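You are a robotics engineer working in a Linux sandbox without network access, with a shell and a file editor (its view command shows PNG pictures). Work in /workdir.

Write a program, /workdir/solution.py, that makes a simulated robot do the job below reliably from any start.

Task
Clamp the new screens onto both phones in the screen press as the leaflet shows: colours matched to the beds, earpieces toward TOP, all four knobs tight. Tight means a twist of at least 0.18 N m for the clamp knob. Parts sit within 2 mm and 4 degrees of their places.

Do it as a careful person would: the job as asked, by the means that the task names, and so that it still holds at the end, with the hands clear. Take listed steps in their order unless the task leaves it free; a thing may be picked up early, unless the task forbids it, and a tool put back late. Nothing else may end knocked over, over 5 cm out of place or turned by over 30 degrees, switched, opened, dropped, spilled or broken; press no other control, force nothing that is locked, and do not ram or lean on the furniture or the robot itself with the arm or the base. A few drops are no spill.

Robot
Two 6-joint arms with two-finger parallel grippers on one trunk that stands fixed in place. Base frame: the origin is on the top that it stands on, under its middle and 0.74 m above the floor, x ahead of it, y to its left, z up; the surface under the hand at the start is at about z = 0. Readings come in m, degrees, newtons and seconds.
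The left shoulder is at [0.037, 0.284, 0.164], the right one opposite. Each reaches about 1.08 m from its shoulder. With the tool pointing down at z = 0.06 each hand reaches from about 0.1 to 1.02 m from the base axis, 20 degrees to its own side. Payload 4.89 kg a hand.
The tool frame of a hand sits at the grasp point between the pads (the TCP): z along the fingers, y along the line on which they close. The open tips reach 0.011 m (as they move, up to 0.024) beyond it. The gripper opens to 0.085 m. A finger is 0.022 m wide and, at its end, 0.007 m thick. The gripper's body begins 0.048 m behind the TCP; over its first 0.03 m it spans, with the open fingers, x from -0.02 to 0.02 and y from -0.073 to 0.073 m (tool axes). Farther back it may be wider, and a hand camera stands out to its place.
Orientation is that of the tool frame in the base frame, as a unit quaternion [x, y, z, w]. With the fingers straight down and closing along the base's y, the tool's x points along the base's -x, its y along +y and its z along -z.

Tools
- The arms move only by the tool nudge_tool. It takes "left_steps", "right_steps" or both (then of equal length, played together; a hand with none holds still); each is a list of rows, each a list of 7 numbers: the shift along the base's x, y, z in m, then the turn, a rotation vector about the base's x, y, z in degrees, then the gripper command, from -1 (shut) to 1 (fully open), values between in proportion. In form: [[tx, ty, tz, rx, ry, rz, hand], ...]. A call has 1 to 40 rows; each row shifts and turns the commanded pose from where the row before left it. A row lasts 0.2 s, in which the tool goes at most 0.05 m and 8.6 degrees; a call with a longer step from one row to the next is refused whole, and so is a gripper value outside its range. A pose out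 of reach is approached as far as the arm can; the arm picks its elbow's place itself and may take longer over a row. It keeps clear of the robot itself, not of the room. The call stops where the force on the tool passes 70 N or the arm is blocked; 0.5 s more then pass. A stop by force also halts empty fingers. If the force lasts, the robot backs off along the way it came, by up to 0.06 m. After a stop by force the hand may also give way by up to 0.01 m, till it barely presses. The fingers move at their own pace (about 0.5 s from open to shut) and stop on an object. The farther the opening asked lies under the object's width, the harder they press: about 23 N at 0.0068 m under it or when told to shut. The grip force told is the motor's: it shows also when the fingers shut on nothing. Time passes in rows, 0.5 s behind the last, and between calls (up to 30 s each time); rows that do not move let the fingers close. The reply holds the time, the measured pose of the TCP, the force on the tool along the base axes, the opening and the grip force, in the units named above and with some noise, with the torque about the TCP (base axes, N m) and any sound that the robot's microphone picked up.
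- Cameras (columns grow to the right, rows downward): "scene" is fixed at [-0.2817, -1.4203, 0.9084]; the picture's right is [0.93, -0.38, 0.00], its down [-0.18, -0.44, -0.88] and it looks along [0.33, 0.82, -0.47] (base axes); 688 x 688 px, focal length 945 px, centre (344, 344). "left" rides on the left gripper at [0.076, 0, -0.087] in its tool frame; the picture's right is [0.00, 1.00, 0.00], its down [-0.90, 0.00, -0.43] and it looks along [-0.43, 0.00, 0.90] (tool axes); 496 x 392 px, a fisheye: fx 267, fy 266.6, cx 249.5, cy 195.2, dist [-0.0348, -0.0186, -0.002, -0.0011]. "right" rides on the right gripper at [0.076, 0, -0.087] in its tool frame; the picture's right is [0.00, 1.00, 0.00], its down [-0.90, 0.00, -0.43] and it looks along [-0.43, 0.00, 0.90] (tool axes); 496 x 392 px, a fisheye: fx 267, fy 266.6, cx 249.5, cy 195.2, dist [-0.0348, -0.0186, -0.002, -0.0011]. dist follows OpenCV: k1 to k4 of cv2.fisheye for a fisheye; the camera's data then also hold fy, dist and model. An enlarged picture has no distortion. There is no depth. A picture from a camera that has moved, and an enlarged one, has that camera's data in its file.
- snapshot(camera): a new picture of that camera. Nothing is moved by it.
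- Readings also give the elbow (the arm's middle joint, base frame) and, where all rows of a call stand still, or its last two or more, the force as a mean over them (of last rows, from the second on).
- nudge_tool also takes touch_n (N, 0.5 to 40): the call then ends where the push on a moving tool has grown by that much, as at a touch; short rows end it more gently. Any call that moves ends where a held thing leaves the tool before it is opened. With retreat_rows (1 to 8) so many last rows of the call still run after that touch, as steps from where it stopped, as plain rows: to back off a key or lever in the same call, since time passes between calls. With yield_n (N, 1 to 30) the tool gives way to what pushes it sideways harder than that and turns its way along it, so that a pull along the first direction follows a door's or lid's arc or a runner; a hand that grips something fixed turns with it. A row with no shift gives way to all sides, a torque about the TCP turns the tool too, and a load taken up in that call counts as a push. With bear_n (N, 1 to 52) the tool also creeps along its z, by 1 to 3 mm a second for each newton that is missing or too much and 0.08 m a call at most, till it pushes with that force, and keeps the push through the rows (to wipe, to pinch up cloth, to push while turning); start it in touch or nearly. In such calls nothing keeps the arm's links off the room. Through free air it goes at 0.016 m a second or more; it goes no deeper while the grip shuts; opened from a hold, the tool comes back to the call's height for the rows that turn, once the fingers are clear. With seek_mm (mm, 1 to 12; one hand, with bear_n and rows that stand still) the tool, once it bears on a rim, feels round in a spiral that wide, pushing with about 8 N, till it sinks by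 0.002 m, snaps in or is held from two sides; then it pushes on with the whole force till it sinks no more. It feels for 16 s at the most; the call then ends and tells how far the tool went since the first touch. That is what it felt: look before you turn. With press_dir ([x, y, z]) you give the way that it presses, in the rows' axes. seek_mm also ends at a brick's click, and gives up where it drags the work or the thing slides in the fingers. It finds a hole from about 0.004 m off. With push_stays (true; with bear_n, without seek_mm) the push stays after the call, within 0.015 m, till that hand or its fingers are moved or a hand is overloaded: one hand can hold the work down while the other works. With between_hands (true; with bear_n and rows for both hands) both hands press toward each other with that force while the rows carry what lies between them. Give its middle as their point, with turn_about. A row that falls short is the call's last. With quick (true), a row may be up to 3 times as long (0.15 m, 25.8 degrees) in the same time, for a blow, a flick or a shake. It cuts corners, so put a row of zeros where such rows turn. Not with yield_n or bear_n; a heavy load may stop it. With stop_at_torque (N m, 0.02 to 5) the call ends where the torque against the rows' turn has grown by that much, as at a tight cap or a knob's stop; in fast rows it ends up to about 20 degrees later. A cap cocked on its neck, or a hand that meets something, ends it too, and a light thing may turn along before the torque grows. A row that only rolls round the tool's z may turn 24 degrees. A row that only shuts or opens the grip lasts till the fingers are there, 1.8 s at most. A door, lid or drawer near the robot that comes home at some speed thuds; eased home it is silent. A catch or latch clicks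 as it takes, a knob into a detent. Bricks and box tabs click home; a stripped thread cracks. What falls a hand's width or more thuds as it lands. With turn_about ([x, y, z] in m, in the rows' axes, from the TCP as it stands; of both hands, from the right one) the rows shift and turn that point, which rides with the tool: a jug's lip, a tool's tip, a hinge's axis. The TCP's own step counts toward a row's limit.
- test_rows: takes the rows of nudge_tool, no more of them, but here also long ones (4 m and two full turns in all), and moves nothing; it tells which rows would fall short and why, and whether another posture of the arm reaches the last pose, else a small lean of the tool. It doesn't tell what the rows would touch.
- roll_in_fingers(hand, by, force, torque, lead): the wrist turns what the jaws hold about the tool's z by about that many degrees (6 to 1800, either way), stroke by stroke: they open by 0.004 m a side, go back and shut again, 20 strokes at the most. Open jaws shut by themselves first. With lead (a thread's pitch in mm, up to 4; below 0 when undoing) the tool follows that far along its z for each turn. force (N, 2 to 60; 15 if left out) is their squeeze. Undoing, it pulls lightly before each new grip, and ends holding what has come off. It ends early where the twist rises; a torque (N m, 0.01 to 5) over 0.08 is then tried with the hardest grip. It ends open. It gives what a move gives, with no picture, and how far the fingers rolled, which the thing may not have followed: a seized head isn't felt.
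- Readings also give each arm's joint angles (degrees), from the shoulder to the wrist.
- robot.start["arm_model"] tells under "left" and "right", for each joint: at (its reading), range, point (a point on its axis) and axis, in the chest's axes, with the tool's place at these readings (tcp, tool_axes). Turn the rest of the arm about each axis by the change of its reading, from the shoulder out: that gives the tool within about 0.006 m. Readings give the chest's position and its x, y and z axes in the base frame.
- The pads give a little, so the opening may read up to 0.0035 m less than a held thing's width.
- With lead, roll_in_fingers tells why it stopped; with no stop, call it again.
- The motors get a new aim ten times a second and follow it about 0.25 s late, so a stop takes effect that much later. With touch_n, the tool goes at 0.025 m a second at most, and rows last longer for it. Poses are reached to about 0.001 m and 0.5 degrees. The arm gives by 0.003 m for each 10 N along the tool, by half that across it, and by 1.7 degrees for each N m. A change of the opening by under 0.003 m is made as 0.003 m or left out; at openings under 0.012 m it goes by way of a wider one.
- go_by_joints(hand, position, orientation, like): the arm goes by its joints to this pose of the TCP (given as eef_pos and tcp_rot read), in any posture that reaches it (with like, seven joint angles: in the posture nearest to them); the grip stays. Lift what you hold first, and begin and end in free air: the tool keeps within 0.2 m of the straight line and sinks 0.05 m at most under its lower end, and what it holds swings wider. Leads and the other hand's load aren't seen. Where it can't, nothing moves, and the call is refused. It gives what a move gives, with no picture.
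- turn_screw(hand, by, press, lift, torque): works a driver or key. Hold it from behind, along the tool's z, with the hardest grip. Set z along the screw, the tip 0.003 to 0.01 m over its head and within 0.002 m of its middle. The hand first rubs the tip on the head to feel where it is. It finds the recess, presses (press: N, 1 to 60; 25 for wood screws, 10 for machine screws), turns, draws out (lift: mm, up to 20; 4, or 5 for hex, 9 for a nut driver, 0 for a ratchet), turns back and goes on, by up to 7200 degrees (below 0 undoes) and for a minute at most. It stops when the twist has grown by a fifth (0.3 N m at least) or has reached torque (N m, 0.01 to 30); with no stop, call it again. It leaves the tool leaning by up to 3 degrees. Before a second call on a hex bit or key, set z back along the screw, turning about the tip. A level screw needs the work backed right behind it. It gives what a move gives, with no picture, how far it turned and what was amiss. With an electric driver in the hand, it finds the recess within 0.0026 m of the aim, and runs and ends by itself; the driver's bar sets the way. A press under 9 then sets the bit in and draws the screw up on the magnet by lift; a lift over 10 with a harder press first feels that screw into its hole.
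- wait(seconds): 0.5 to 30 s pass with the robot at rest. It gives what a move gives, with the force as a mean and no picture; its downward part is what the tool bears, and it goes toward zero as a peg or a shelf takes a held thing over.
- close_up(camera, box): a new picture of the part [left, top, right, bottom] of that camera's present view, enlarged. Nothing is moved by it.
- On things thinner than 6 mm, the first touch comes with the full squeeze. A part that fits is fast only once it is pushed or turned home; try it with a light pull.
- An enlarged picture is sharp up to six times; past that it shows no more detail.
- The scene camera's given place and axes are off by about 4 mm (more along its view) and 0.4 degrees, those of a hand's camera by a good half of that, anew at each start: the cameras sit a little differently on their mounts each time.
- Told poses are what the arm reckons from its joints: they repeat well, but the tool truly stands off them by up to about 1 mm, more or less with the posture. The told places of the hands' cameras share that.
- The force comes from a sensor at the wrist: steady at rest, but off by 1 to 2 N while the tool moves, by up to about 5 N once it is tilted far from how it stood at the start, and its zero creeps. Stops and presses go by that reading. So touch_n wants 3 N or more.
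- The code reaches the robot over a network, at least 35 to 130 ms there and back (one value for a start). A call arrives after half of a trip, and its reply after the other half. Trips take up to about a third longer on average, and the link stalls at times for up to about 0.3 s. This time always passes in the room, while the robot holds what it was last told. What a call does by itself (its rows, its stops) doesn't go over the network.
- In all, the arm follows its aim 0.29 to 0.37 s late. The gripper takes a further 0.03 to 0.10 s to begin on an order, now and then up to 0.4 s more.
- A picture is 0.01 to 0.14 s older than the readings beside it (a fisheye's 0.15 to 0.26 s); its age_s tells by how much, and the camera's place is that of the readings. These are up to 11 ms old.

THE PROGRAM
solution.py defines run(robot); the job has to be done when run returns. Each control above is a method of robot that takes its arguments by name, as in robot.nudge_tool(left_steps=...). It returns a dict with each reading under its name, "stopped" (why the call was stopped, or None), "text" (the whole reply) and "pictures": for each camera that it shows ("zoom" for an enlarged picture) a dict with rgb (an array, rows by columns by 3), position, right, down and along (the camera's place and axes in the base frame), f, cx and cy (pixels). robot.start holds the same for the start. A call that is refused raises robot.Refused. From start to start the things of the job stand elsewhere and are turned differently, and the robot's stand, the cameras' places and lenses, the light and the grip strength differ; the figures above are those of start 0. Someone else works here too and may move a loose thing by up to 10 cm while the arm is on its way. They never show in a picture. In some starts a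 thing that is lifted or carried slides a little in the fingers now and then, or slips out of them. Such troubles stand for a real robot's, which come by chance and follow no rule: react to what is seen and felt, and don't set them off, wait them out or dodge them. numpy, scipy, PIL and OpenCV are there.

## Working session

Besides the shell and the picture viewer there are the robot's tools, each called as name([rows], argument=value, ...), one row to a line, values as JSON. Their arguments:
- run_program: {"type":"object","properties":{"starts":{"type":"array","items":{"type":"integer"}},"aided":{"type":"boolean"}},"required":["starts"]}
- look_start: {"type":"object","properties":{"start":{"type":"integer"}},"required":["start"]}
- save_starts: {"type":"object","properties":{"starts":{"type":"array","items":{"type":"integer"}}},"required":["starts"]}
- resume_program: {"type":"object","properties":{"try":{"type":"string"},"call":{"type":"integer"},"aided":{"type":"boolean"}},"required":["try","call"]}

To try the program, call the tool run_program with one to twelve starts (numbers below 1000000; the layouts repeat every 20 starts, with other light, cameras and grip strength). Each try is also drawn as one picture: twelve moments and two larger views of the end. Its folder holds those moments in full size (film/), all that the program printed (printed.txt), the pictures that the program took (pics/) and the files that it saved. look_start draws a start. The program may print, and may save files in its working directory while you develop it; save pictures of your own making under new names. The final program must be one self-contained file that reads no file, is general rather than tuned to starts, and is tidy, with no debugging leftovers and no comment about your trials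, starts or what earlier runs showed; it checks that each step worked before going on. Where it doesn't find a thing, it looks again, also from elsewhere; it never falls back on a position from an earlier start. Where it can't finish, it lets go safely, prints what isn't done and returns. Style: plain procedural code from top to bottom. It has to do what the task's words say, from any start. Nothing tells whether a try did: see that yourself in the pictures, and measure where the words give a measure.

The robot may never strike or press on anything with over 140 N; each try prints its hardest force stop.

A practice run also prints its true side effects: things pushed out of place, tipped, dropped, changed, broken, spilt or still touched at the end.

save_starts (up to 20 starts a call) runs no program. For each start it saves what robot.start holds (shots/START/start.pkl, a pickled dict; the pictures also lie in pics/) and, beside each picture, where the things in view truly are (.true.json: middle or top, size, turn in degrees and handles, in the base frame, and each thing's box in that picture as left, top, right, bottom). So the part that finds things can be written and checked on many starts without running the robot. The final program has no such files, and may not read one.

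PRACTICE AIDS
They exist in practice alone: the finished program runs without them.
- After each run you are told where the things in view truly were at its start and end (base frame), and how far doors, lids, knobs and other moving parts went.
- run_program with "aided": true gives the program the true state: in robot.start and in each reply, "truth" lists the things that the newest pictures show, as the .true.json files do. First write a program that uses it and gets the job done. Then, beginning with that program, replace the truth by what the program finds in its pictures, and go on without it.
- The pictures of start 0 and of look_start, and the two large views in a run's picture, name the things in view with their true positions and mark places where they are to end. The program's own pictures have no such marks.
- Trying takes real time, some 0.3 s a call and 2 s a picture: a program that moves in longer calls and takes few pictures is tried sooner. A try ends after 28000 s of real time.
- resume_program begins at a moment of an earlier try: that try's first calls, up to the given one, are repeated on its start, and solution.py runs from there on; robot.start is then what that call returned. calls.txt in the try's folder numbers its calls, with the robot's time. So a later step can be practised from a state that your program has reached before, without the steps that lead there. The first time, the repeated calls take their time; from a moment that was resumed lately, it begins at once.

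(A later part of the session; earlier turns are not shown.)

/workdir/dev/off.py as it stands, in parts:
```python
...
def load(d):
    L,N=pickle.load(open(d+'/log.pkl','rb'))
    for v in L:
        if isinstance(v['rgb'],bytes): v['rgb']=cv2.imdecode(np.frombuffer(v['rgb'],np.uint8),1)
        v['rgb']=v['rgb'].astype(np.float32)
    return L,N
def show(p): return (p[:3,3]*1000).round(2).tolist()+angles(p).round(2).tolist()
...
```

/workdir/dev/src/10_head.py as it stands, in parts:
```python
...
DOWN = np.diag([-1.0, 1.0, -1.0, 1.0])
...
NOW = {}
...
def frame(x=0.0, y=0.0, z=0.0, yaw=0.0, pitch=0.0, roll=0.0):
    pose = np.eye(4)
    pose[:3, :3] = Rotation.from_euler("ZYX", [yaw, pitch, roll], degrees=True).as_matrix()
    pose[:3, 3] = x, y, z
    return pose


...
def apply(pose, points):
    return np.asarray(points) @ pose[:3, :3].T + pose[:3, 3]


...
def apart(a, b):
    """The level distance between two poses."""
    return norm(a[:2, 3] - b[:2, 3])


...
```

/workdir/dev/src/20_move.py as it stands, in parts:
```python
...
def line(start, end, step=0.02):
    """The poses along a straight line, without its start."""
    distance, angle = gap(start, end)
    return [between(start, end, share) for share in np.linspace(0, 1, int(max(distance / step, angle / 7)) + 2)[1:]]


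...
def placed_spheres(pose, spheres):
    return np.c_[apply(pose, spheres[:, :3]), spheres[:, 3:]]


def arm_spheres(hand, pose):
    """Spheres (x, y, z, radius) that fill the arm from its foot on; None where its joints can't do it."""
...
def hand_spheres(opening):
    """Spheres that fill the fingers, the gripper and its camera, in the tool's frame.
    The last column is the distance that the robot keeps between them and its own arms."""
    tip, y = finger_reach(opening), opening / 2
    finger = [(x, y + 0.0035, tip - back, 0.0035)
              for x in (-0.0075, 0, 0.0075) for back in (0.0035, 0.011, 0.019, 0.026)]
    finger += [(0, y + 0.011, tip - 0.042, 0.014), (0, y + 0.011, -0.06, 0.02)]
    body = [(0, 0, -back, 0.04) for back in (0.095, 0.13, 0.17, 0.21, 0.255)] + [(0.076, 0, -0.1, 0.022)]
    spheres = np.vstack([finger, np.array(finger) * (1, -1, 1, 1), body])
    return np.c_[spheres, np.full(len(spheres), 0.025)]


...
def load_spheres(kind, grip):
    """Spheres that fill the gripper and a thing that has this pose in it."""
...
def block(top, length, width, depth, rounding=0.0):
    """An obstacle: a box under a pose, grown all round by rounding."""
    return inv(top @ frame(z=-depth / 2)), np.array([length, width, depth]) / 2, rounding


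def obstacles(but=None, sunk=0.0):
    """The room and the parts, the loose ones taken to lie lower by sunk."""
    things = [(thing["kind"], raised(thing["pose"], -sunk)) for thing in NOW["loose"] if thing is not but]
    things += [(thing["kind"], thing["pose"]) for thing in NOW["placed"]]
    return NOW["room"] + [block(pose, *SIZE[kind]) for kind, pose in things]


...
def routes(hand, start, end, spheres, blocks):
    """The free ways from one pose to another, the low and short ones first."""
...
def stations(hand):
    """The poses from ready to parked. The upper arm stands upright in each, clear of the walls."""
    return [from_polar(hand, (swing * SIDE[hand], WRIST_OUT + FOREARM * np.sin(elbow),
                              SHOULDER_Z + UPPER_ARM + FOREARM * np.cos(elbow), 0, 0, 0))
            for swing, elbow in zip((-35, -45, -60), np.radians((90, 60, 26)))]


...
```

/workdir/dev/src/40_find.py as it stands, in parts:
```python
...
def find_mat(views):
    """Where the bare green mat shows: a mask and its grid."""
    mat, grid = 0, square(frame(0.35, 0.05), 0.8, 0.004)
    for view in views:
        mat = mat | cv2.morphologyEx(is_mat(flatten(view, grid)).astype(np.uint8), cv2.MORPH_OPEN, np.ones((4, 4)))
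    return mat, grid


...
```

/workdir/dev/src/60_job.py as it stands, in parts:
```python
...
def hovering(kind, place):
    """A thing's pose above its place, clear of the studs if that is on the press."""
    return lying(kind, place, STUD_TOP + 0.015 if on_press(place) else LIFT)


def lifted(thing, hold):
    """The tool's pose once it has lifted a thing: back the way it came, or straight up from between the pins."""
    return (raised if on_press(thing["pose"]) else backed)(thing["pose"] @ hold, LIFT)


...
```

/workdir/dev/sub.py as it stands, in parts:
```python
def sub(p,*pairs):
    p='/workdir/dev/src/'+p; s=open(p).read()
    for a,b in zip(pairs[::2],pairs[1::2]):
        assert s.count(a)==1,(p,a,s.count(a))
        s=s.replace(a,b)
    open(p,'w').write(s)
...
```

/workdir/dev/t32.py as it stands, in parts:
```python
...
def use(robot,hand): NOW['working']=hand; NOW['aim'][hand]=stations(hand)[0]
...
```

```bash
cd /workdir && cat > dev/t50.py <<'EOF'
import pickle,sys,numpy as np
for d in sys.argv[1:]:
    L,N=pickle.load(open(d+'/log.pkl','rb'))
    last=None
    for i,v in enumerate(L):
        for t in v['truth'] or []:
            if 'leaflet' in str(t.get('name')):
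                k={a:b for a,b in t.items() if a not in('box','name')}
                if last is None or k!=last: print(d,i,v['tag'],v['hand'],k)
                last=k; li=i
    print(N['leaflet'][:3,3], len(L), li)
EOF
python3 dev/t50.py runs/043_start202 runs/043_start209; sed -n '275,286p' runs/043_start203/dbg.txt | cut -c1-260; cut -c1-200 runs/043_start202/dbg.txt | grep -n "CHOOSE\|travel" | tail -12; ls runs/043_start202 runs/043_start202/film
```

```text
runs/043_start202 0 survey left {'centre': [0.6, 0.02, 0.133], 'size': [0.42, 0.193, 0.265], 'yaw': -92.0, 'tilt': 0, 'foot_top_z': [0.0, 0.265]}
runs/043_start202 81 measure_grip right {'centre': [0.596, 0.027, 0.133], 'size': [0.42, 0.193, 0.265], 'yaw': -93.0, 'tilt': 0, 'foot_top_z': [0.0, 0.265]}
[0.514 0.03  0.   ] 96 95
runs/043_start209 0 survey left {'centre': [0.567, 0.0, 0.133], 'size': [0.42, 0.193, 0.265], 'yaw': -91.0, 'tilt': 0, 'foot_top_z': [0.0, 0.265]}
runs/043_start209 87 sight right {'centre': [0.568, 0.001, 0.133], 'size': [0.42, 0.193, 0.265], 'yaw': -90.0, 'tilt': 0, 'foot_top_z': [0.0, 0.265]}
[0.474 0.006 0.   ] 95 94
1650.9 #826     nudge_tool {'touch_n': 5} [0.1839, 0.0302, 0.079] 0.0413 [1.7, -0.5, -0.5] 
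1661.0 #828     roll_in_fingers {'hand': 'left', 'by': 180, 'force': 60, 'torque': 0.27, 'lead': 1.0} [0.1846, 0.031, 0.0784] 0.0413 [1.4, -0.8, -0.8] fingers rolled: 180.0 | strokes: 2 | 
1681.2 #838     nudge_tool {'touch_n': 5} [0.3527, 0.0302, 0.0794] 0.0413 [1.9, -0.3, -0.4] 
1691.9 #840     roll_in_fingers {'hand': 'left', 'by': 180, 'force': 60, 'torque': 0.27, 'lead': 1.0} [0.3523, 0.0309, 0.0788] 0.0413 [1.5, -0.9, -0.5] fingers rolled: 180.0 | strokes: 2 | 
1705.5 #846     nudge_tool {'touch_n': 5} [0.1843, -0.0619, 0.0793] 0.0413 [1.6, -0.5, -0.2] 
1715.5 #848     roll_in_fingers {'hand': 'left', 'by': 180, 'force': 60, 'torque': 0.27, 'lead': 1.0} [0.184, -0.061, 0.0787] 0.0413 [1.3, -0.4, -0.6] fingers rolled: 180.0 | strokes: 2 | 
1735.3 #858     nudge_tool {'touch_n': 5} [0.3515, -0.0612, 0.0798] 0.0413 [1.6, -0.6, -0.1] 
1745.6 #860     roll_in_fingers {'hand': 'left', 'by': 180, 'force': 60, 'torque': 0.27, 'lead': 1.0} [0.3526, -0.0605, 0.079] 0.0413 [1.3, -0.8, -0.4] fingers rolled: 180.0 | strokes: 2 | 
1765.0 #870     nudge_tool {'touch_n': 5} [0.184, 0.0303, 0.0786] 0.0413 [1.7, -0.4, 0.0] 
1765.9 #871     nudge_tool {} [0.1839, 0.0305, 0.0784] 0.0269 [1.7, -0.3, -0.2] stops so far: 1, the hardest at 70 N | stopped in row 1 (left hand): the force on the tool passed its limit at 70 N (the readings are from after the stop); the commanded pose is no
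1774.4 #872     roll_in_fingers {'hand': 'left', 'by': 180, 'force': 60, 'torque': 0.27, 'lead': 1.0} [0.1846, 0.0313, 0.0781] 0.0413 [1.6, -0.5, -0.4] stops so far: 1, the hardest at 70 N | fingers rolled: 180.0 | strokes: 2 | 
1775.7 #873     nudge_tool {} [0.1846, 0.0313, 0.0781] 0.0413 [1.6, -0.2, -0.4] stops so far: 1, the hardest at 70 N | 
34: 382.0 #233 CHOOSE screen black [243.3 -203.6 16.0 0.0 0.0 0.0] ('right', '[0.0 0.0 15.0 0.0 0.0 0.0]', '[367.9 -10.8 27.5 0.0 0.0 0.0]') cpu 14
43: 431.8 #269 CHOOSE pad None [365.8 185.3 16.0 176.0 0.0 0.0] ('right', '[-0.0 0.0 14.0 180.0 0.0 0.0]', '[367.8 81.2 31.5 -180.0 0.0 0.0]') cpu 16
52: 477.5 #303 CHOOSE pad None [402.3 -119.6 16.0 0.0 0.0 0.0] ('right', '[0.0 0.0 14.0 0.0 0.0 0.0]', '[367.9 -10.8 31.5 0.0 0.0 0.0]') cpu 17
62: 524.2 #339 CHOOSE plate None [374.9 272.2 16.0 176.0 0.0 0.0] ('right', '[0.0 0.0 12.0 180.0 0.0 0.0]', '[367.8 81.2 37.5 -180.0 0.0 0.0]') cpu 18
71: 573.7 #375 CHOOSE plate None [394.1 -209.2 16.0 0.0 0.0 0.0] ('right', '[0.0 0.0 12.0 0.0 0.0 0.0]', '[367.9 -10.8 37.5 0.0 0.0 0.0]') cpu 18
80: 635.9 #416 CHOOSE bar None [398.9 416.2 10.0 18.0 0.0 0.0] ('left', '[0.0 0.0 16.1 -0.0 0.0 0.0]', '[368.0 81.0 47.6 0.1 0.0 0.0]') cpu 19
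89: 701.3 #455 CHOOSE bar None [611.4 -274.3 10.0 170.0 0.0 0.0] ('right', '[0.0 0.0 16.1 180.0 0.0 0.0]', '[367.9 -10.8 47.5 -180.0 0.0 0.0]') cpu 22
90: 701.3 #455  travel failed right [648.8 -235.2 136.1 -10.0 0.0 0.0] at [386.1 -27.7 346.7 34.8 -0.0 -0.3]
99: 753.5 #489 CHOOSE knob None [245.8 384.9 14.0 0.0 0.0 0.0] ('right', '[0.0 0.0 8.6 60.0 0.0 0.0]', '[283.8 81.1 73.0 0.0 0.0 0.0]') cpu 23
110: 943.4 #535 CHOOSE knob None [265.1 -326.2 14.0 0.0 0.0 0.0] ('left', '[0.0 0.0 8.6 -60.0 0.0 0.0]', '[452.0 81.2 73.1 0.1 0.0 0.0]') cpu 27
121:1129.1 #578 CHOOSE knob None [331.5 -416.5 14.0 0.0 0.0 0.0] ('right', '[0.0 0.0 8.6 -30.0 0.0 0.0]', '[283.9 -10.9 73.0 0.0 0.0 0.0]') cpu 30
132:1320.3 #621 CHOOSE knob None [317.3 526.2 14.0 0.0 0.0 0.0] ('left', '[0.0 0.0 8.6 60.0 0.0 0.0]', '[452.2 -10.8 73.1 0.1 0.0 0.0]') cpu 34
runs/043_start202:
calls.txt
dbg.txt
film
film.png
log.pkl
pics
printed.txt
solution.py

runs/043_start202/film:
00_0s.png
01_56s.png
02_106s.png
03_188s.png
04_296s.png
05_462s.png
06_634s.png
07_926s.png
08_1174s.png
09_1502s.png
10_1760s.png
11_2103s.png
```

View /workdir/runs/043_start202/film.png

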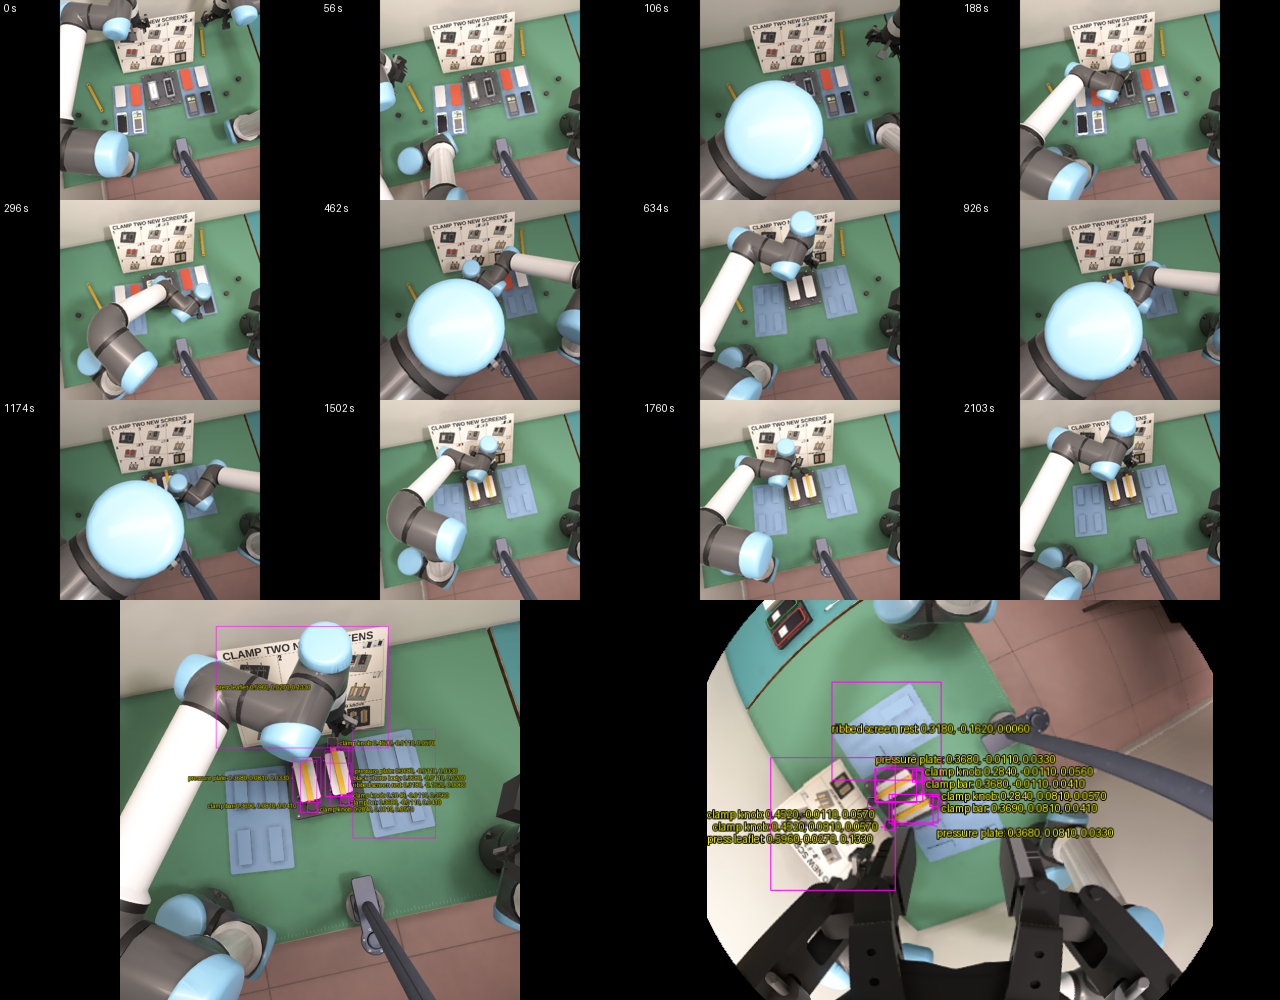

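```bash
cd /workdir && grep -H "passed its limit" runs/*/dbg.txt | cut -c1-200; sed -n '466,474p' runs/043_start202/calls.txt | cut -c1-400; cat > dev/t51.py <<'EOF'
import pickle,sys,glob,numpy as np
for d in sorted(glob.glob('runs/04[23]_*')+glob.glob('runs/037_*')):
    try: L,N=pickle.load(open(d+'/log.pkl','rb'))
    except Exception as e: continue
    T=[t for v in L for t in v['truth'] or [] if 'leaflet' in t['name']]
    if not T or N.get('leaflet') is None: continue
    t=T[0]; a=np.radians(t['yaw']+90); foot=np.array(t['centre'][:2])-t['size'][1]/2*np.array([np.cos(a),np.sin(a)])
    P=N['leaflet']
    print(d, t['size'], ((P[:2,3]-foot)*1000).round(0), round(np.degrees(np.arctan2(P[1,0],P[0,0])-a),1), 'foot-press', round(foot[0]-N['press'][0,3],3), 'moved', (np.array(T[-1]['centre'])-t['centre']).round(3))
EOF
python3 dev/t51.py
```

```text
runs/043_start203/dbg.txt:1765.9 #871     nudge_tool {} [0.1839, 0.0305, 0.0784] 0.0269 [1.7, -0.3, -0.2] stops so far: 1, the hardest at 70 N | stopped in row 1 (left hand): the force on the tool pas
466 717.5 s nudge_tool
467 719.8 s nudge_tool
468 721.3 s nudge_tool
469 723.4 s nudge_tool
470 723.6 s test_rows
471 730.8 s nudge_tool
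472 730.9 s close_up
473 732.8 s nudge_tool
474 734.1 s nudge_tool
runs/037_start123 [0.42, 0.193, 0.265] [5. 7.] 0.0 foot-press 0.18 moved [0. 0. 0.]
runs/037_start169 [0.42, 0.193, 0.265] [7. 0.] 0.0 foot-press 0.152 moved [0. 0. 0.]
runs/037_start174 [0.42, 0.193, 0.265] [5. 6.] 0.0 foot-press 0.164 moved [0. 0. 0.]
runs/037_start175 [0.42, 0.193, 0.265] [11.  2.] 1.0 foot-press 0.162 moved [0. 0. 0.]
runs/037_start176 [0.42, 0.193, 0.265] [3. 7.] 0.0 foot-press 0.175 moved [0. 0. 0.]
runs/037_start177 [0.42, 0.193, 0.265] [9. 6.] 0.0 foot-press 0.185 moved [0. 0. 0.]
runs/037_start178 [0.42, 0.193, 0.265] [7. 6.] 0.0 foot-press 0.173 moved [0. 0. 0.]
runs/042_start169 [0.42, 0.193, 0.265] [7. 0.] 0.0 foot-press 0.152 moved [0. 0. 0.]
runs/042_start175 [0.42, 0.193, 0.265] [11.  2.] 1.0 foot-press 0.163 moved [0. 0. 0.]
runs/042_start177 [0.42, 0.193, 0.265] [9. 2.] 0.0 foot-press 0.185 moved [0. 0. 0.]
runs/042_start186 [0.42, 0.193, 0.265] [ 7. 10.] 1.0 foot-press 0.186 moved [0. 0. 0.]
runs/043_start200 [0.42, 0.193, 0.265] [8. 8.] 0.0 foot-press 0.166 moved [0. 0. 0.]
runs/043_start201 [0.42, 0.193, 0.265] [3. 0.] 0.0 foot-press 0.175 moved [0. 0. 0.]
runs/043_start202 [0.42, 0.193, 0.265] [10.  7.] 0.0 foot-press 0.135 moved [-0.004  0.007  0.   ]
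runs/043_start203 [0.42, 0.193, 0.265] [5. 3.] 0.0 foot-press 0.181 moved [0. 0. 0.]
runs/043_start204 [0.42, 0.193, 0.265] [7. 3.] 0.0 foot-press 0.178 moved [0. 0. 0.]
runs/043_start205 [0.42, 0.193, 0.265] [6. 4.] 0.0 foot-press 0.177 moved [0. 0. 0.]
runs/043_start206 [0.42, 0.193, 0.265] [ 7. 10.] -1.0 foot-press 0.186 moved [0. 0. 0.]
runs/043_start207 [0.42, 0.193, 0.265] [6. 7.] -1.0 foot-press 0.172 moved [0. 0. 0.]
runs/043_start208 [0.42, 0.193, 0.265] [8. 7.] 0.0 foot-press 0.177 moved [0. 0. 0.]
runs/043_start209 [0.42, 0.193, 0.265] [3. 4.] 0.0 foot-press 0.153 moved [0.001 0.001 0.   ]
runs/043_start210 [0.42, 0.193, 0.265] [6. 5.] 0.0 foot-press 0.156 moved [0. 0. 0.]
runs/043_start211 [0.42, 0.193, 0.265] [5. 8.] 0.0 foot-press 0.172 moved [0. 0. 0.]
```

View /workdir/start0/pics/000_scene.png

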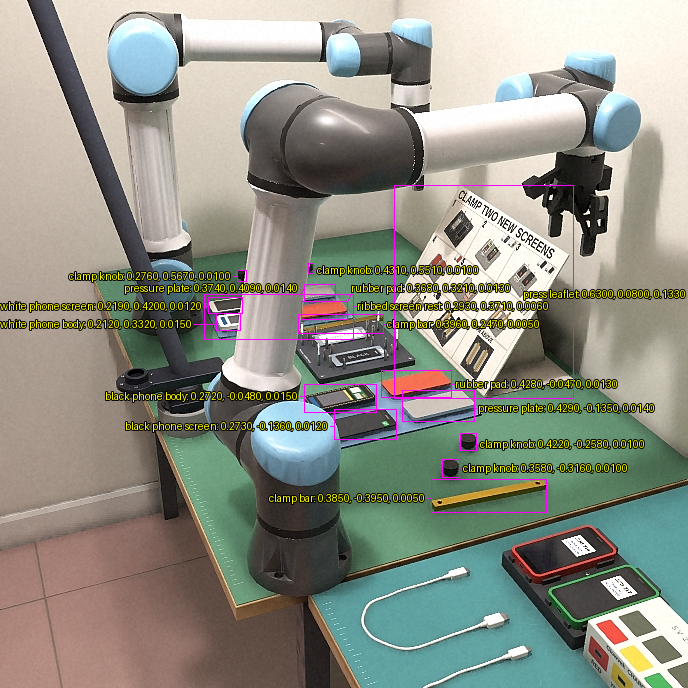

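```bash
cd /workdir && cat dev/off.py; cat dev/t8.py; echo ------; cat dev/t32.py
```

```text
import pickle,sys,glob,time,numpy as np,cv2
sys.path.insert(0,'/workdir/dev'); from mont import mont
np.set_printoptions(precision=3,suppress=True,linewidth=200)
for f in sorted(glob.glob('/workdir/dev/src/*.py')): exec(compile(open(f).read(),f,'exec'))
LAY=pickle.load(open('/workdir/dev/layouts.pkl','rb'))
NAMES={'white phone body':('body','white'),'black phone body':('body','black'),'white phone screen':('screen','white'),'black phone screen':('screen','black'),'rubber pad':('pad',None),'pressure plate':('plate',None),'clamp bar':('bar',None),'clamp knob':('knob',None)}
def truth(k):
    return [dict(kind=NAMES[t['name']][0],colour=NAMES[t['name']][1],pose=frame(*t['centre'][:2],t['foot_top_z'][1],t['yaw']+90)) for t in LAY[k%20] if t['name'] in NAMES]
def load(d):
    L,N=pickle.load(open(d+'/log.pkl','rb'))
    for v in L:
        if isinstance(v['rgb'],bytes): v['rgb']=cv2.imdecode(np.frombuffer(v['rgb'],np.uint8),1)
        v['rgb']=v['rgb'].astype(np.float32)
    return L,N
def show(p): return (p[:3,3]*1000).round(2).tolist()+angles(p).round(2).tolist()
def u8(i): return np.nan_to_num(i).clip(0,255).astype(np.uint8)
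def draw(im,v,pose,edges,c=(255,0,255)):
    for p in project(v,apply(pose,edges[:,0])):
        if abs(p).max()<2000: cv2.circle(im,(int(round(p[0])),int(round(p[1]))),1,c,-1)
    return im

def load_b(d):
    L,N=load(d)
    g={h:white_balance([v for v in L if v['hand']==h and v['tag'] in('survey','_run','run')][:8] or L) for h in HANDS}
    return [balanced(v,g[v['hand']]) for v in L],N
from off import *
from multiprocessing import Pool
R=pickle.load(open('dev/rooms.pkl','rb'))
def use(robot,hand): NOW['working']=hand; NOW['aim'][hand]=stations(hand)[0]
import off; off.use=use; off.in_reach=lambda *a: True; off.set_opening=lambda *a: None
def one(k):
    b,back,left,lf=R[k]
    NOW.update(base={'left':np.array([.06,.42]),'right':np.array([.06,-.42])},aim={},working='left',placed=[],white_side=1,beds={h:b for h in HANDS},failed=[],blocked=[],press=raised(b,-BED_Z),leaflet=lf)
    NOW['parked']={h:arm_spheres(h,stations(h)[-1]) for h in HANDS}
    use(None,'left'); NOW['room']=fixtures(back,left); NOW['loose']=truth(k); s='';t0=time.time()
    for part in list_parts():
        kind,colour,goal=part['kind'],part['colour'],part['goal']
        if not like(part,NOW['loose']): continue
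        th=min([t for t in NOW['loose'] if (t['kind'],t['colour'])==(kind,colour)],key=lambda t:apart(t['pose'],b@goal))
        if kind=='knob': th['pose']=frame(*th['pose'][:3,3])
        c=choose_hold(None,th,{h:alike(kind,b@goal) for h in HANDS})
        if c is None: s+=f" {kind}:NONE{th['pose'][:2,3]}"
        else:
            a=angles(c[1]@DOWN); s+=' '+c[0][0]+('' if abs(a[1])<1 and (kind=='knob' or abs(c[1][0,3])<0.005) else f"({kind} {a[1]:.0f} {c[1][0,3]*1000:.0f})")
        NOW['loose']=[t for t in NOW['loose'] if t is not th]; NOW['placed'].append(dict(th,pose=b@goal))
    return f'{k} {s} {time.time()-t0:.0f}s'
with Pool(2) as p:
    for r in p.imap(one,list(map(int,sys.argv[1:])) or range(20)): print(r,flush=True)
------
from off import *
import off, warnings, copy; warnings.simplefilter('ignore')
from multiprocessing import Pool
def use(robot,hand): NOW['working']=hand; NOW['aim'][hand]=stations(hand)[0]
off.use=use; off.in_reach=lambda *a: True; off.set_opening=lambda *a: None
RUNS=sorted(glob.glob('runs/025*'))+sorted(glob.glob('runs/026*'))
NS=[pickle.load(open(r+'/log.pkl','rb'))[1] for r in RUNS]
def one(seed):
    rng=np.random.default_rng(seed); r=rng.integers(len(NS)); N=NS[r]
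    sts=list(N['_states'].values()); i=rng.integers(len(sts)) if seed%2 else rng.integers(min(10,len(sts)-1),len(sts))
    NOW.update(N); NOW.update(copy.deepcopy(sts[i])); NOW['blocked']=[]; NOW['failed']=[]; use(None,'left')
    part=list_parts()[i]; kind=part['kind']; place=NOW['beds']['left']@part['goal']
    if not like(part,NOW['loose']): return None
    th=min(like(part,NOW['loose']),key=lambda t:apart(t['pose'],place))
    for _ in range(100):
        xy=th['pose'][:2,3]+(place-th['pose'])[:2,3]*rng.random()+rng.normal(0,.05 if kind=='knob' else .025,2)
        if kind=='knob': post=frame(yaw=rng.random()*360,pitch=rng.choice([46,90,180,180]))
        else: post=frame(yaw=bearing(th['pose'][:,0])+rng.normal(0,15),roll=90*(kind=='bar' and rng.random()<.3))
        if kind=='knob' and tilt(post)>170: post=frame(pitch=180)
        p=lying(kind,frame(*xy)@post,0.0)
        if on_press(p):
            if kind!='knob': continue
            p=raised(p,rng.choice([.012,.037]))
        pts=apply(p,edges_of(kind)[:,0]) if kind=='knob' else np.vstack([apply(p,edges_of(kind)[:,0]),apply(p,edges_of(kind)[:,0]/2)])
        if not keeps_off(np.c_[pts+(0,0,.0005),np.zeros(len(pts))],obstacles(th),0): continue
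        if bottom(kind,p)>.03 and keeps_off(np.array([[*p[:2,3],.035,0]]),obstacles(th),0): continue
        if min(apart(p,frame(*b)) for b in NOW['base'].values())<.12: continue
        break
    else: return None
    out=f"{seed} {RUNS[r][-3:]} {kind} {np.round(show(p)).astype(int).tolist()} press={np.round((inv(NOW['press'])@p)[:2,3]*1000)}"; t=time.time()
    for step in range(5):
        if kind=='knob':
            turn = (bearing(p[:, 2]), tilt(p)) if 10 < tilt(p) < 170 else (0, 180 * (tilt(p) > 90)); p=frame(*p[:3,3],*turn)
        th['pose']=p; c=plan_transfer(None,th,part['goal'])
        if not c: return out+f' NONE at step {step} {time.time()-t:.0f}s'
        if on_press(c[2]): return out+f' ok{step} {time.time()-t:.0f}s'
        p=c[2]
        if kind=='bar' and 30<tilt(p)<45: p=lying(kind,levelled(kind,p))
    return out+' LOOP'
with Pool(2) as p:
    res=[r for r in p.imap(one,range(int(sys.argv[1]),int(sys.argv[2]))) if r]
import collections
print(collections.Counter((r.split()[2],r.split()[-2] if 'ok' in r else 'bad') for r in res))
for r in res:
    if 'ok0' not in r and 'ok1' not in r and 'ok2' not in r: print(r)
print(max(int(r.split()[-1][:-1]) for r in res if r[-1]=='s'))
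```

```bash
cd /workdir && python3 - <<'EOF'
for f in ('dev/t8.py','dev/t32.py'):
    s=open(f).read()
    s=s.replace("def use(robot,hand): NOW['working']=hand; NOW['aim'][hand]=stations(hand)[0]","def use(robot,hand): NOW['working']=hand; set_tool(hand,stations(hand)[0])").replace("aim={},","")
    open(f,'w').write(s)
open('dev/off.py','a').write('''
def set_tool(hand,p):
    NOW[hand+'_eef_pos']=p[:3,3].tolist(); NOW[hand+'_tcp_rot']=Rotation.from_matrix(p[:3,:3]).as_quat().tolist()
''')
EOF
cat > dev/t52.py <<'EOF'
from off import *
import copy
L,N=load('runs/043_start202')
sts=N['_states']; print(list(sts))
st=sts[448]; NOW.update(N); NOW.update(copy.deepcopy(st))
th=dict(kind='bar',colour=None,pose=frame(.6091,-.2693,.0094,170.5))
hold=frame(z=.0161,yaw=180)@DOWN
NOW['loose']=[t for t in NOW['loose'] if t['kind']!='bar']
place=frame(.3679,-.0108,.0475,-180)
path=next(routes('right',lifted(th,hold),hovering('bar',place)@hold,load_spheres('bar',inv(hold)),obstacles()))
a=np.radians(-2); foot=frame(.6-.0965*np.cos(a),.02-.0965*np.sin(a),0,-2)
sheet=foot@frame(pitch=-62)@frame(.15)
B=[block(sheet,.3,.42,.003),block(foot@frame(.0965,0,.004),.193,.42,.004)]
def d(sp): return min((norm(np.maximum(np.abs(apply(i,sp[:,:3]))-h,0),axis=1)-sp[:,3]).min() for i,h,r in B)
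kn=np.array([(0,s*.052,-.072,.018,0) for s in(-1,1)])
fine=[q for p0,p1 in zip(path,path[1:]) for q in line(p0,p1,.007)]
for p in fine:
    sp=placed_spheres(p,load_spheres('bar',inv(hold))); n=len(hand_spheres(0))
    r=np.round([1000*d(x) for x in (sp[:n],sp[n:],placed_spheres(p,kn),arm_spheres('right',p))])
    if r.min()<25: print(np.round(show(p@DOWN)),r)
EOF
python3 dev/t52.py; python3 dev/t8.py
```

```text
[117, 160, 194, 231, 267, 301, 337, 373, 409, 448, 486, 528, 572, 615]
[ 609. -269.   84.  -10.    0.    0.] [ 39.  58.  24. 113.]
[ 609. -269.   89.  -10.    0.    0.] [ 39.  59.  22. 115.]
[ 609. -269.   94.  -10.    0.    0.] [ 39.  59.  21. 117.]
[ 609. -269.   98.  -10.    0.    0.] [ 39.  59.  19. 119.]
[ 609. -269.  103.  -10.    0.    0.] [ 39.  60.  18. 121.]
[ 603. -265.  104.   -9.    0.    0.] [ 35.  57.  11. 125.]
[ 598. -262.  105.   -9.    0.    0.] [ 32.  54.   5. 128.]
[ 592. -258.  107.   -9.    0.    0.] [ 28.  52.  -1. 132.]
[ 586. -254.  108.   -9.    0.    0.] [ 26.  49.  -5. 136.]
[ 581. -250.  109.   -9.    0.    0.] [ 22.  47.  -8. 140.]
[ 575. -247.  110.   -9.    0.    0.] [ 19.  44.  -7. 144.]
[ 569. -243.  111.   -9.    0.    0.] [ 18.  42.  -3. 149.]
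[ 563. -240.  113.   -9.    0.    0.] [ 17.  39.   3. 154.]
[ 557. -237.  114.   -8.    0.    0.] [ 15.  37.   9. 158.]
[ 551. -233.  115.   -8.    0.    0.] [ 14.  35.  15. 163.]
[ 545. -230.  116.   -8.    0.    0.] [ 14.  33.  21. 168.]
[ 540. -227.  117.   -8.    0.    0.] [ 16.  30.  27. 173.]
[ 534. -224.  119.   -8.    0.    0.] [ 19.  29.  33. 178.]
[ 528. -221.  120.   -8.    0.    0.] [ 21.  26.  39. 184.]
[ 522. -218.  121.   -8.    0.    0.] [ 22.  25.  45. 189.]
[ 516. -215.  122.   -8.    0.    0.] [ 25.  22.  51. 194.]
[ 510. -213.  123.   -8.    0.    0.] [ 28.  21.  57. 200.]
[ 504. -210.  125.   -7.    0.    0.] [ 33.  19.  63. 205.]
[ 498. -208.  126.   -7.    0.    0.] [ 38.  17.  69. 211.]
[ 492. -205.  127.   -7.    0.    0.] [ 43.  15.  75. 216.]
[ 486. -203.  128.   -7.    0.    0.] [ 49.  14.  81. 222.]
[ 479. -200.  129.   -7.    0.    0.] [ 55.  12.  87. 227.]
[ 473. -198.  130.   -7.    0.    0.] [ 60.  11.  93. 233.]
[ 467. -196.  132.   -7.    0.    0.] [ 66.   9.  99. 238.]
[ 461. -194.  133.   -7.    0.    0.] [ 72.   8. 105. 244.]
[ 455. -192.  134.   -7.    0.    0.] [ 79.   9. 111. 250.]
[ 449. -190.  135.   -6.    0.    0.] [ 85.  12. 117. 256.]
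[ 443. -188.  136.   -6.    0.    0.] [ 91.  17. 123. 261.]
[ 437. -186.  138.   -6.    0.    0.] [ 97.  22. 130. 267.]
0  r r r r r r l l l(bar 0 -90) r l l l l 1s
1  r r r r r r l l l(bar 15 2) r l l l r 1s
2  l l r r r r r r l r r l r l 1s
3  r r r l l l l l l r(bar 15 2) l r l l(knob 15 2) 4s
4  l l r r r r l l l l r l r r 1s
5  l l r r r r l l l r l(knob 15 2) l r l 1s
6  l l l(screen 15 -3) l l l l l l(bar 30 4) l l l l r 1s
7  r r r r r r r r l r r r l 1s
8  r r r r r r l l l l l(knob 15 1) l r l 1s
9  l l r l l l l l l(bar 15 2) l l r r r 1s
10  r r r r r r l l l(bar 30 -4) r l l l r 1s
11  r r r r r r l l l r l l l r 1s
12  r r r l l l l l l(bar 15 2) l l(knob 15 2) l l(knob 30 7) l 1s
13  l l l(screen 15 -3) l l l l l l r r l l l 1s
14  r r r r r r l l l l l l r l 1s
15  r r r r l l l l l l l l l r 1s
16  r r r r r r l l l l l l l r 1s
17  r r r r r r l l l l l r r l 1s
18  r r r r r r l l l l l l l r 1s
19  l l l l l l l r l r r r r l(knob 15 1) 4s
```

```bash
cd /workdir && grep -n -B14 -A3 "sight v8[78]" runs/043_start209/dbg.txt | cut -c1-220; cat > /tmp/e3.py <<'EOF'
import sys,re; sys.path.insert(0,'/workdir/dev')
from sub import *
sub('20_move.py','''(0, y + 0.011, -0.06, 0.02)]''','''(0, y + 0.011, -0.06, 0.02), (0, 0.05, -0.072, 0.018)]''')
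sub('40_find.py','np.ones((4, 4))','np.ones((5, 5))')
EOF
python3 /tmp/e3.py; python3 dev/t8.py; cat dev/t4.py
```

```text
95- 707.3 #465 DONE
96- 709.6 #468 CHOOSE knob None [458.8 273.9 14.0 0.0 0.0 0.0] ('left', '[0.0 0.0 8.6 0.0 0.0 0.0]', '[233.9 31.1 72.8 -0.1 0.0 0.0]') cpu 25
97- 719.2 #474  sight v85 ('[460.6 277.5 19.5 0.0 0.0 0.0]', 'rel', '[1.8 3.6 5.5 0.0 0.0 0.0]') ((126, 0.93), (130, 0.95))
98- 731.5 #481     nudge_tool {'touch_n': 5} [0.461, 0.278, 0.0279] 0.0403 [0.1, -0.1, -0.4] 
99- 735.1 #483  pick True 0.0275
100- 740.7 #486  grip v86 [1.2 0.7 2.4 -0.1 -0.3 -0.1] ((60, 0.88), (60, 0.88))
101- 745.3 #488     nudge_tool {'touch_n': 4} [0.2333, 0.0307, 0.0864] 0.0269 [0.3, 0.1, 0.7] stopped in row 13 (left hand): touch | 
102- 748.2 #489     nudge_tool {'bear_n': 8, 'seek_mm': 4, 'press_dir': [0, 0, -1]} [0.2345, 0.0308, 0.077] 0.0269 [1.0, -0.6, 0.7] stopped in row 8 (left hand): it sank and bears again, or is held from two sides; the co
103- 748.2 #489  lower True [ 1.4 -0.1 -1.7] 0.32
104- 758.7 #495     nudge_tool {'touch_n': 5} [0.2339, 0.0308, 0.0787] 0.0399 [0.4, 0.0, 0.3] 
105- 812.6 #497     roll_in_fingers {'hand': 'left', 'by': 900, 'force': 15, 'torque': 0.08, 'lead': 1.0} [0.2341, 0.0309, 0.0774] 0.0412 [0.0, 0.4, 0.3] fingers rolled: 900.0 | strokes: 6 | 
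106- 872.9 #498     roll_in_fingers {'hand': 'left', 'by': 900, 'force': 15, 'torque': 0.08, 'lead': 1.0} [0.2338, 0.0308, 0.0746] 0.0412 [-0.3, 0.1, 0.0] fingers rolled: 900.0 | strokes: 6 | 
107- 876.1 #500 DONE
108- 890.2 #507 CHOOSE knob None [517.1 -305.2 14.0 0.0 0.0 0.0] ('right', '[0.0 0.0 8.6 0.0 0.0 0.0]', '[401.6 30.9 72.1 0.0 0.0 0.0]') cpu 28
109: 899.3 #513  sight v88 ('[514.3 -305.5 19.6 0.0 0.0 0.0]', 'rel', '[-2.8 -0.3 5.6 0.0 0.0 0.0]') ((113, 0.93), (119, 0.95))
110- 913.9 #522     nudge_tool {'touch_n': 5} [0.514, -0.3056, 0.0286] 0.0399 [0.7, 0.1, 0.0] 
111- 917.4 #524  pick True 0.0273
112- 924.0 #527  grip v89 [0.9 0.0 1.8 0.0 0.1 -0.1] ((42, 0.81), (42, 0.81))
0  r r r r r r l l l(bar 0 -90) r l l l l 1s
1  r r r r r r l l l(bar 15 2) r l l l r 1s
2  l l r r r r r r l r r l r l 1s
3  r r r l l l l l l r(bar 15 2) l r l l(knob 15 2) 4s
4  l l r r r r l l l l r l r r 1s
5  l l r r r r l l l r l(knob 15 2) l r l 1s
6  l l l(screen 15 -3) l l l l l l(bar 30 4) l l l l r 1s
7  r r r r r r r r l r r r l 1s
8  r r r r r r l l l l l(knob 15 1) l r l 1s
9  l l r l l l l l l(bar 15 2) l l r r r 1s
10  r r r r r r l l l(bar 30 -4) r l l l r 1s
11  r r r r r r l l l r l l l r 1s
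12  r r r(screen 0 12) l l l l l l(bar 15 2) l l(knob 15 2) l l(knob 30 7) l 1s
13  l l l(screen 15 -3) l l l l l l r r l l l 1s
14  r r r r r r l l l l l l r l 1s
15  r r r r l l l l l l l l l r 4s
16  r r r r r r l l l l l l l r 1s
17  r r r r r r l l l l l r r l 1s
18  r r r r r r l l l l l l l r 1s
19  l l l l l l l r l r r r r l(knob 15 1) 4s
from off import *
import off
from multiprocessing import Pool
KIND='bar'
def one(d):
    k=int(d.split('start')[1]); L,N=load_b(d); T=truth(k); t0=time.time()
    if k>=100: L=L[:next(i for i,v in enumerate(L) if v['tag']!='survey')]
    for v in L: v['aim']=frame(*(v['tool']@DOWN@frame(0.095))[:2,3])
    th=find_things(L); pr=find_beds(L); back,left,lf=find_room(*find_mat(L))
    NOW['press']=pr
    s=''; low={}
    for t in T:
        f=min(th,key=lambda f:apart(f['pose'],t['pose']))
        d_=apart(f['pose'],t['pose']); a=wrap(angles(f['pose'])[0]-angles(t['pose'])[0])
        if t['kind'] not in('body','screen'): a=(a+90)%180-90
        if t['kind']=='knob': a=0
        if d_>0.011 or abs(a)>3 or (f['kind'],f['colour'])!=(t['kind'],t['colour']) or 0: s+=f" [{t['kind']} {t['colour']} {t['pose'][:2,3]} d={d_*1000:.0f} a={a:.0f} {f['kind']} {f['colour']} v={f['votes']:.1f}]"
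        f['used']=1
        low[t['kind']]=min(low.get(t['kind'],99),round(float(f['votes']),1))
    lt=[t for t in LAY[k%20] if 'leaflet' in t['name']]
    lp=frame(*lt[0]['centre'][:2],0,lt[0]['yaw']+90)@frame(-0.0965) if lt else lf
    def onleaf(f):
        x,y=(inv(lp)@f['pose'])[:2,3]; return x>0 and abs(y)<0.21
    return f"{k} {time.time()-t0:.0f}s low {list(dict(sorted(low.items())).values())} {s} EXTRA "+' '.join(f"{f['kind']}({f['pose'][0,3]:.2f},{f['pose'][1,3]:.2f},v{f['votes']:.1f})" for f in th if 'used' not in f and not onleaf(f) and not on_press(f['pose']) and f['votes']>0.4)+f" | leaf {None if lf is None else np.round(show(inv(lp)@lf)[:4])} {back:.3f} {left:.3f}"
ds=sys.argv[1:] or sorted(glob.glob('runs/01[34]_start*'))+sorted(glob.glob('runs/019*'))
with Pool(2) as p:
    for r in p.imap(one,ds): print(r,flush=True)
```

```bash
cd /workdir && cat > dev/t53.py <<'EOF'
from off import *
import copy,off
L,N=load('runs/043_start209')
print([(i,L[i]['tag'],any('leaflet' in t['name'] for t in L[i]['truth'])) for i in range(80,90)])
st=N['_states'][465]; NOW.update(N); NOW.update(copy.deepcopy(st))
th=dict(kind='knob',colour=None,pose=frame(.4606,.2775,.0195))
hold=frame(z=.0086)@DOWN
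NOW['loose']=[t for t in NOW['loose'] if apart(t['pose'],th['pose'])>.02]
place=frame(.2339,.0311,.0728)
hs=hand_spheres
for name in('old','new'):
  off.hand_spheres=(lambda o:hs(o)[np.abs(np.abs(hs(o)[:,1])-.05)>1e-9]) if name=='old' else hs
  path=next(routes('left',lifted(th,hold),hovering('knob',place)@hold,load_spheres('knob',inv(hold)),obstacles()))
  a=np.radians(-1); foot=frame(.567-.0965*np.cos(a),.0-.0965*np.sin(a),0,-1)
  sheet=foot@frame(pitch=-62)@frame(.15)
  B=[block(sheet,.3,.42,.003),block(foot@frame(.0965,0,.004),.193,.42,.004)]
  def d(sp): return min((norm(np.maximum(np.abs(apply(i,sp[:,:3]))-h,0),axis=1)-sp[:,3]).min() for i,h,r in B)
  kn=np.array([(0,s*.052,-.072,.018,0) for s in(-1,1)])
  fine=[q for p0,p1 in zip(path,path[1:]) for q in line(p0,p1,.007)]
  R=[]
  for p in fine:
    sp=placed_spheres(p,load_spheres('knob',inv(hold))); n=len(sp)-1
    R.append(np.round([1000*d(x) for x in (sp[:n],sp[n:],placed_spheres(p,kn),arm_spheres('left',p))]))
  print(name,np.min(R,0),np.argmin(R,0),len(R))
for i in range(84,88): print(i,L[i]['hand'],np.round(show(L[i]['tool']@DOWN)))
EOF
python3 dev/t53.py; python3 dev/t4.py runs/043_*
```

```text
[(80, 'sight', False), (81, 'measure_grip', True), (82, 'sight', True), (83, 'sight', True), (84, 'sight', True), (85, 'sight', True), (86, 'measure_grip', False), (87, 'sight', True), (88, 'sight', True), (89, 'measure_grip', True)]
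old [ 39.  42.  60. 204.] [4 7 0 0] 61
new [ 39.  42.  60. 204.] [4 7 0 0] 61
84 left [489. 318. 132.  -0.  -0.   0.]
85 left [459. 274.  92.  -0.  -0.   0.]
86 left [234.  32. 105.  -1.   0.   0.]
87 right [ 547. -260.  132.    0.    0.    0.]
200 8s low [2.6, 4.8, 4.0, 6.4, 4.9, 2.8]  EXTRA  | leaf [4. 4. 0. 0.] 0.746 0.746
201 8s low [1.3, 5.5, 4.0, 7.3, 5.3, 2.9]  EXTRA  | leaf [-1. -4.  0.  0.] 0.738 0.734
202 8s low [1.3, 6.7, 4.5, 8.9, 6.9, 3.0]  EXTRA  | leaf [ 6.  3.  0. -0.] 0.746 0.642
203 8s low [1.9, 2.6, 5.0, 7.8, 3.8, 1.3]  EXTRA  | leaf [ 2. -1.  0.  0.] 0.642 0.590
204 11s low [2.4, 4.3, 4.7, 8.4, 5.1, 3.4]  EXTRA  | leaf [ 3. -1.  0.  0.] 0.698 0.694
205 10s low [2.0, 6.7, 3.0, 8.5, 5.0, 2.7]  EXTRA  | leaf [ 2. -0.  0. -0.] 0.694 0.686
206 9s low [2.2, 6.4, 2.9, 7.6, 4.6, 3.5]  EXTRA  | leaf [ 4.  6.  0. -1.] 0.742 0.738
207 10s low [2.0, 6.2, 4.6, 8.6, 6.4, 4.1]  EXTRA knob(0.16,-0.33,v6.0) knob(0.12,0.30,v0.5) | leaf [ 3.  3.  0. -1.] 0.746 0.642
208 10s low [1.8, 6.4, 3.4, 8.2, 5.3, 3.8]  EXTRA  | leaf [0. 0. 0. 0.] 0.742 0.738
209 11s low [3.1, 5.3, 4.8, 8.9, 6.3, 2.5]  EXTRA  | leaf [-1.  0.  0.  0.] 0.694 0.590
210 10s low [1.2, 5.0, 3.0, 7.7, 5.3, 4.6]  EXTRA  | leaf [2. 1. 0. 0.] 0.742 0.734
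211 11s low [1.4, 5.2, 3.9, 6.6, 4.9, 3.1]  EXTRA  | leaf [2. 4. 0. 0.] 0.746 0.742
```

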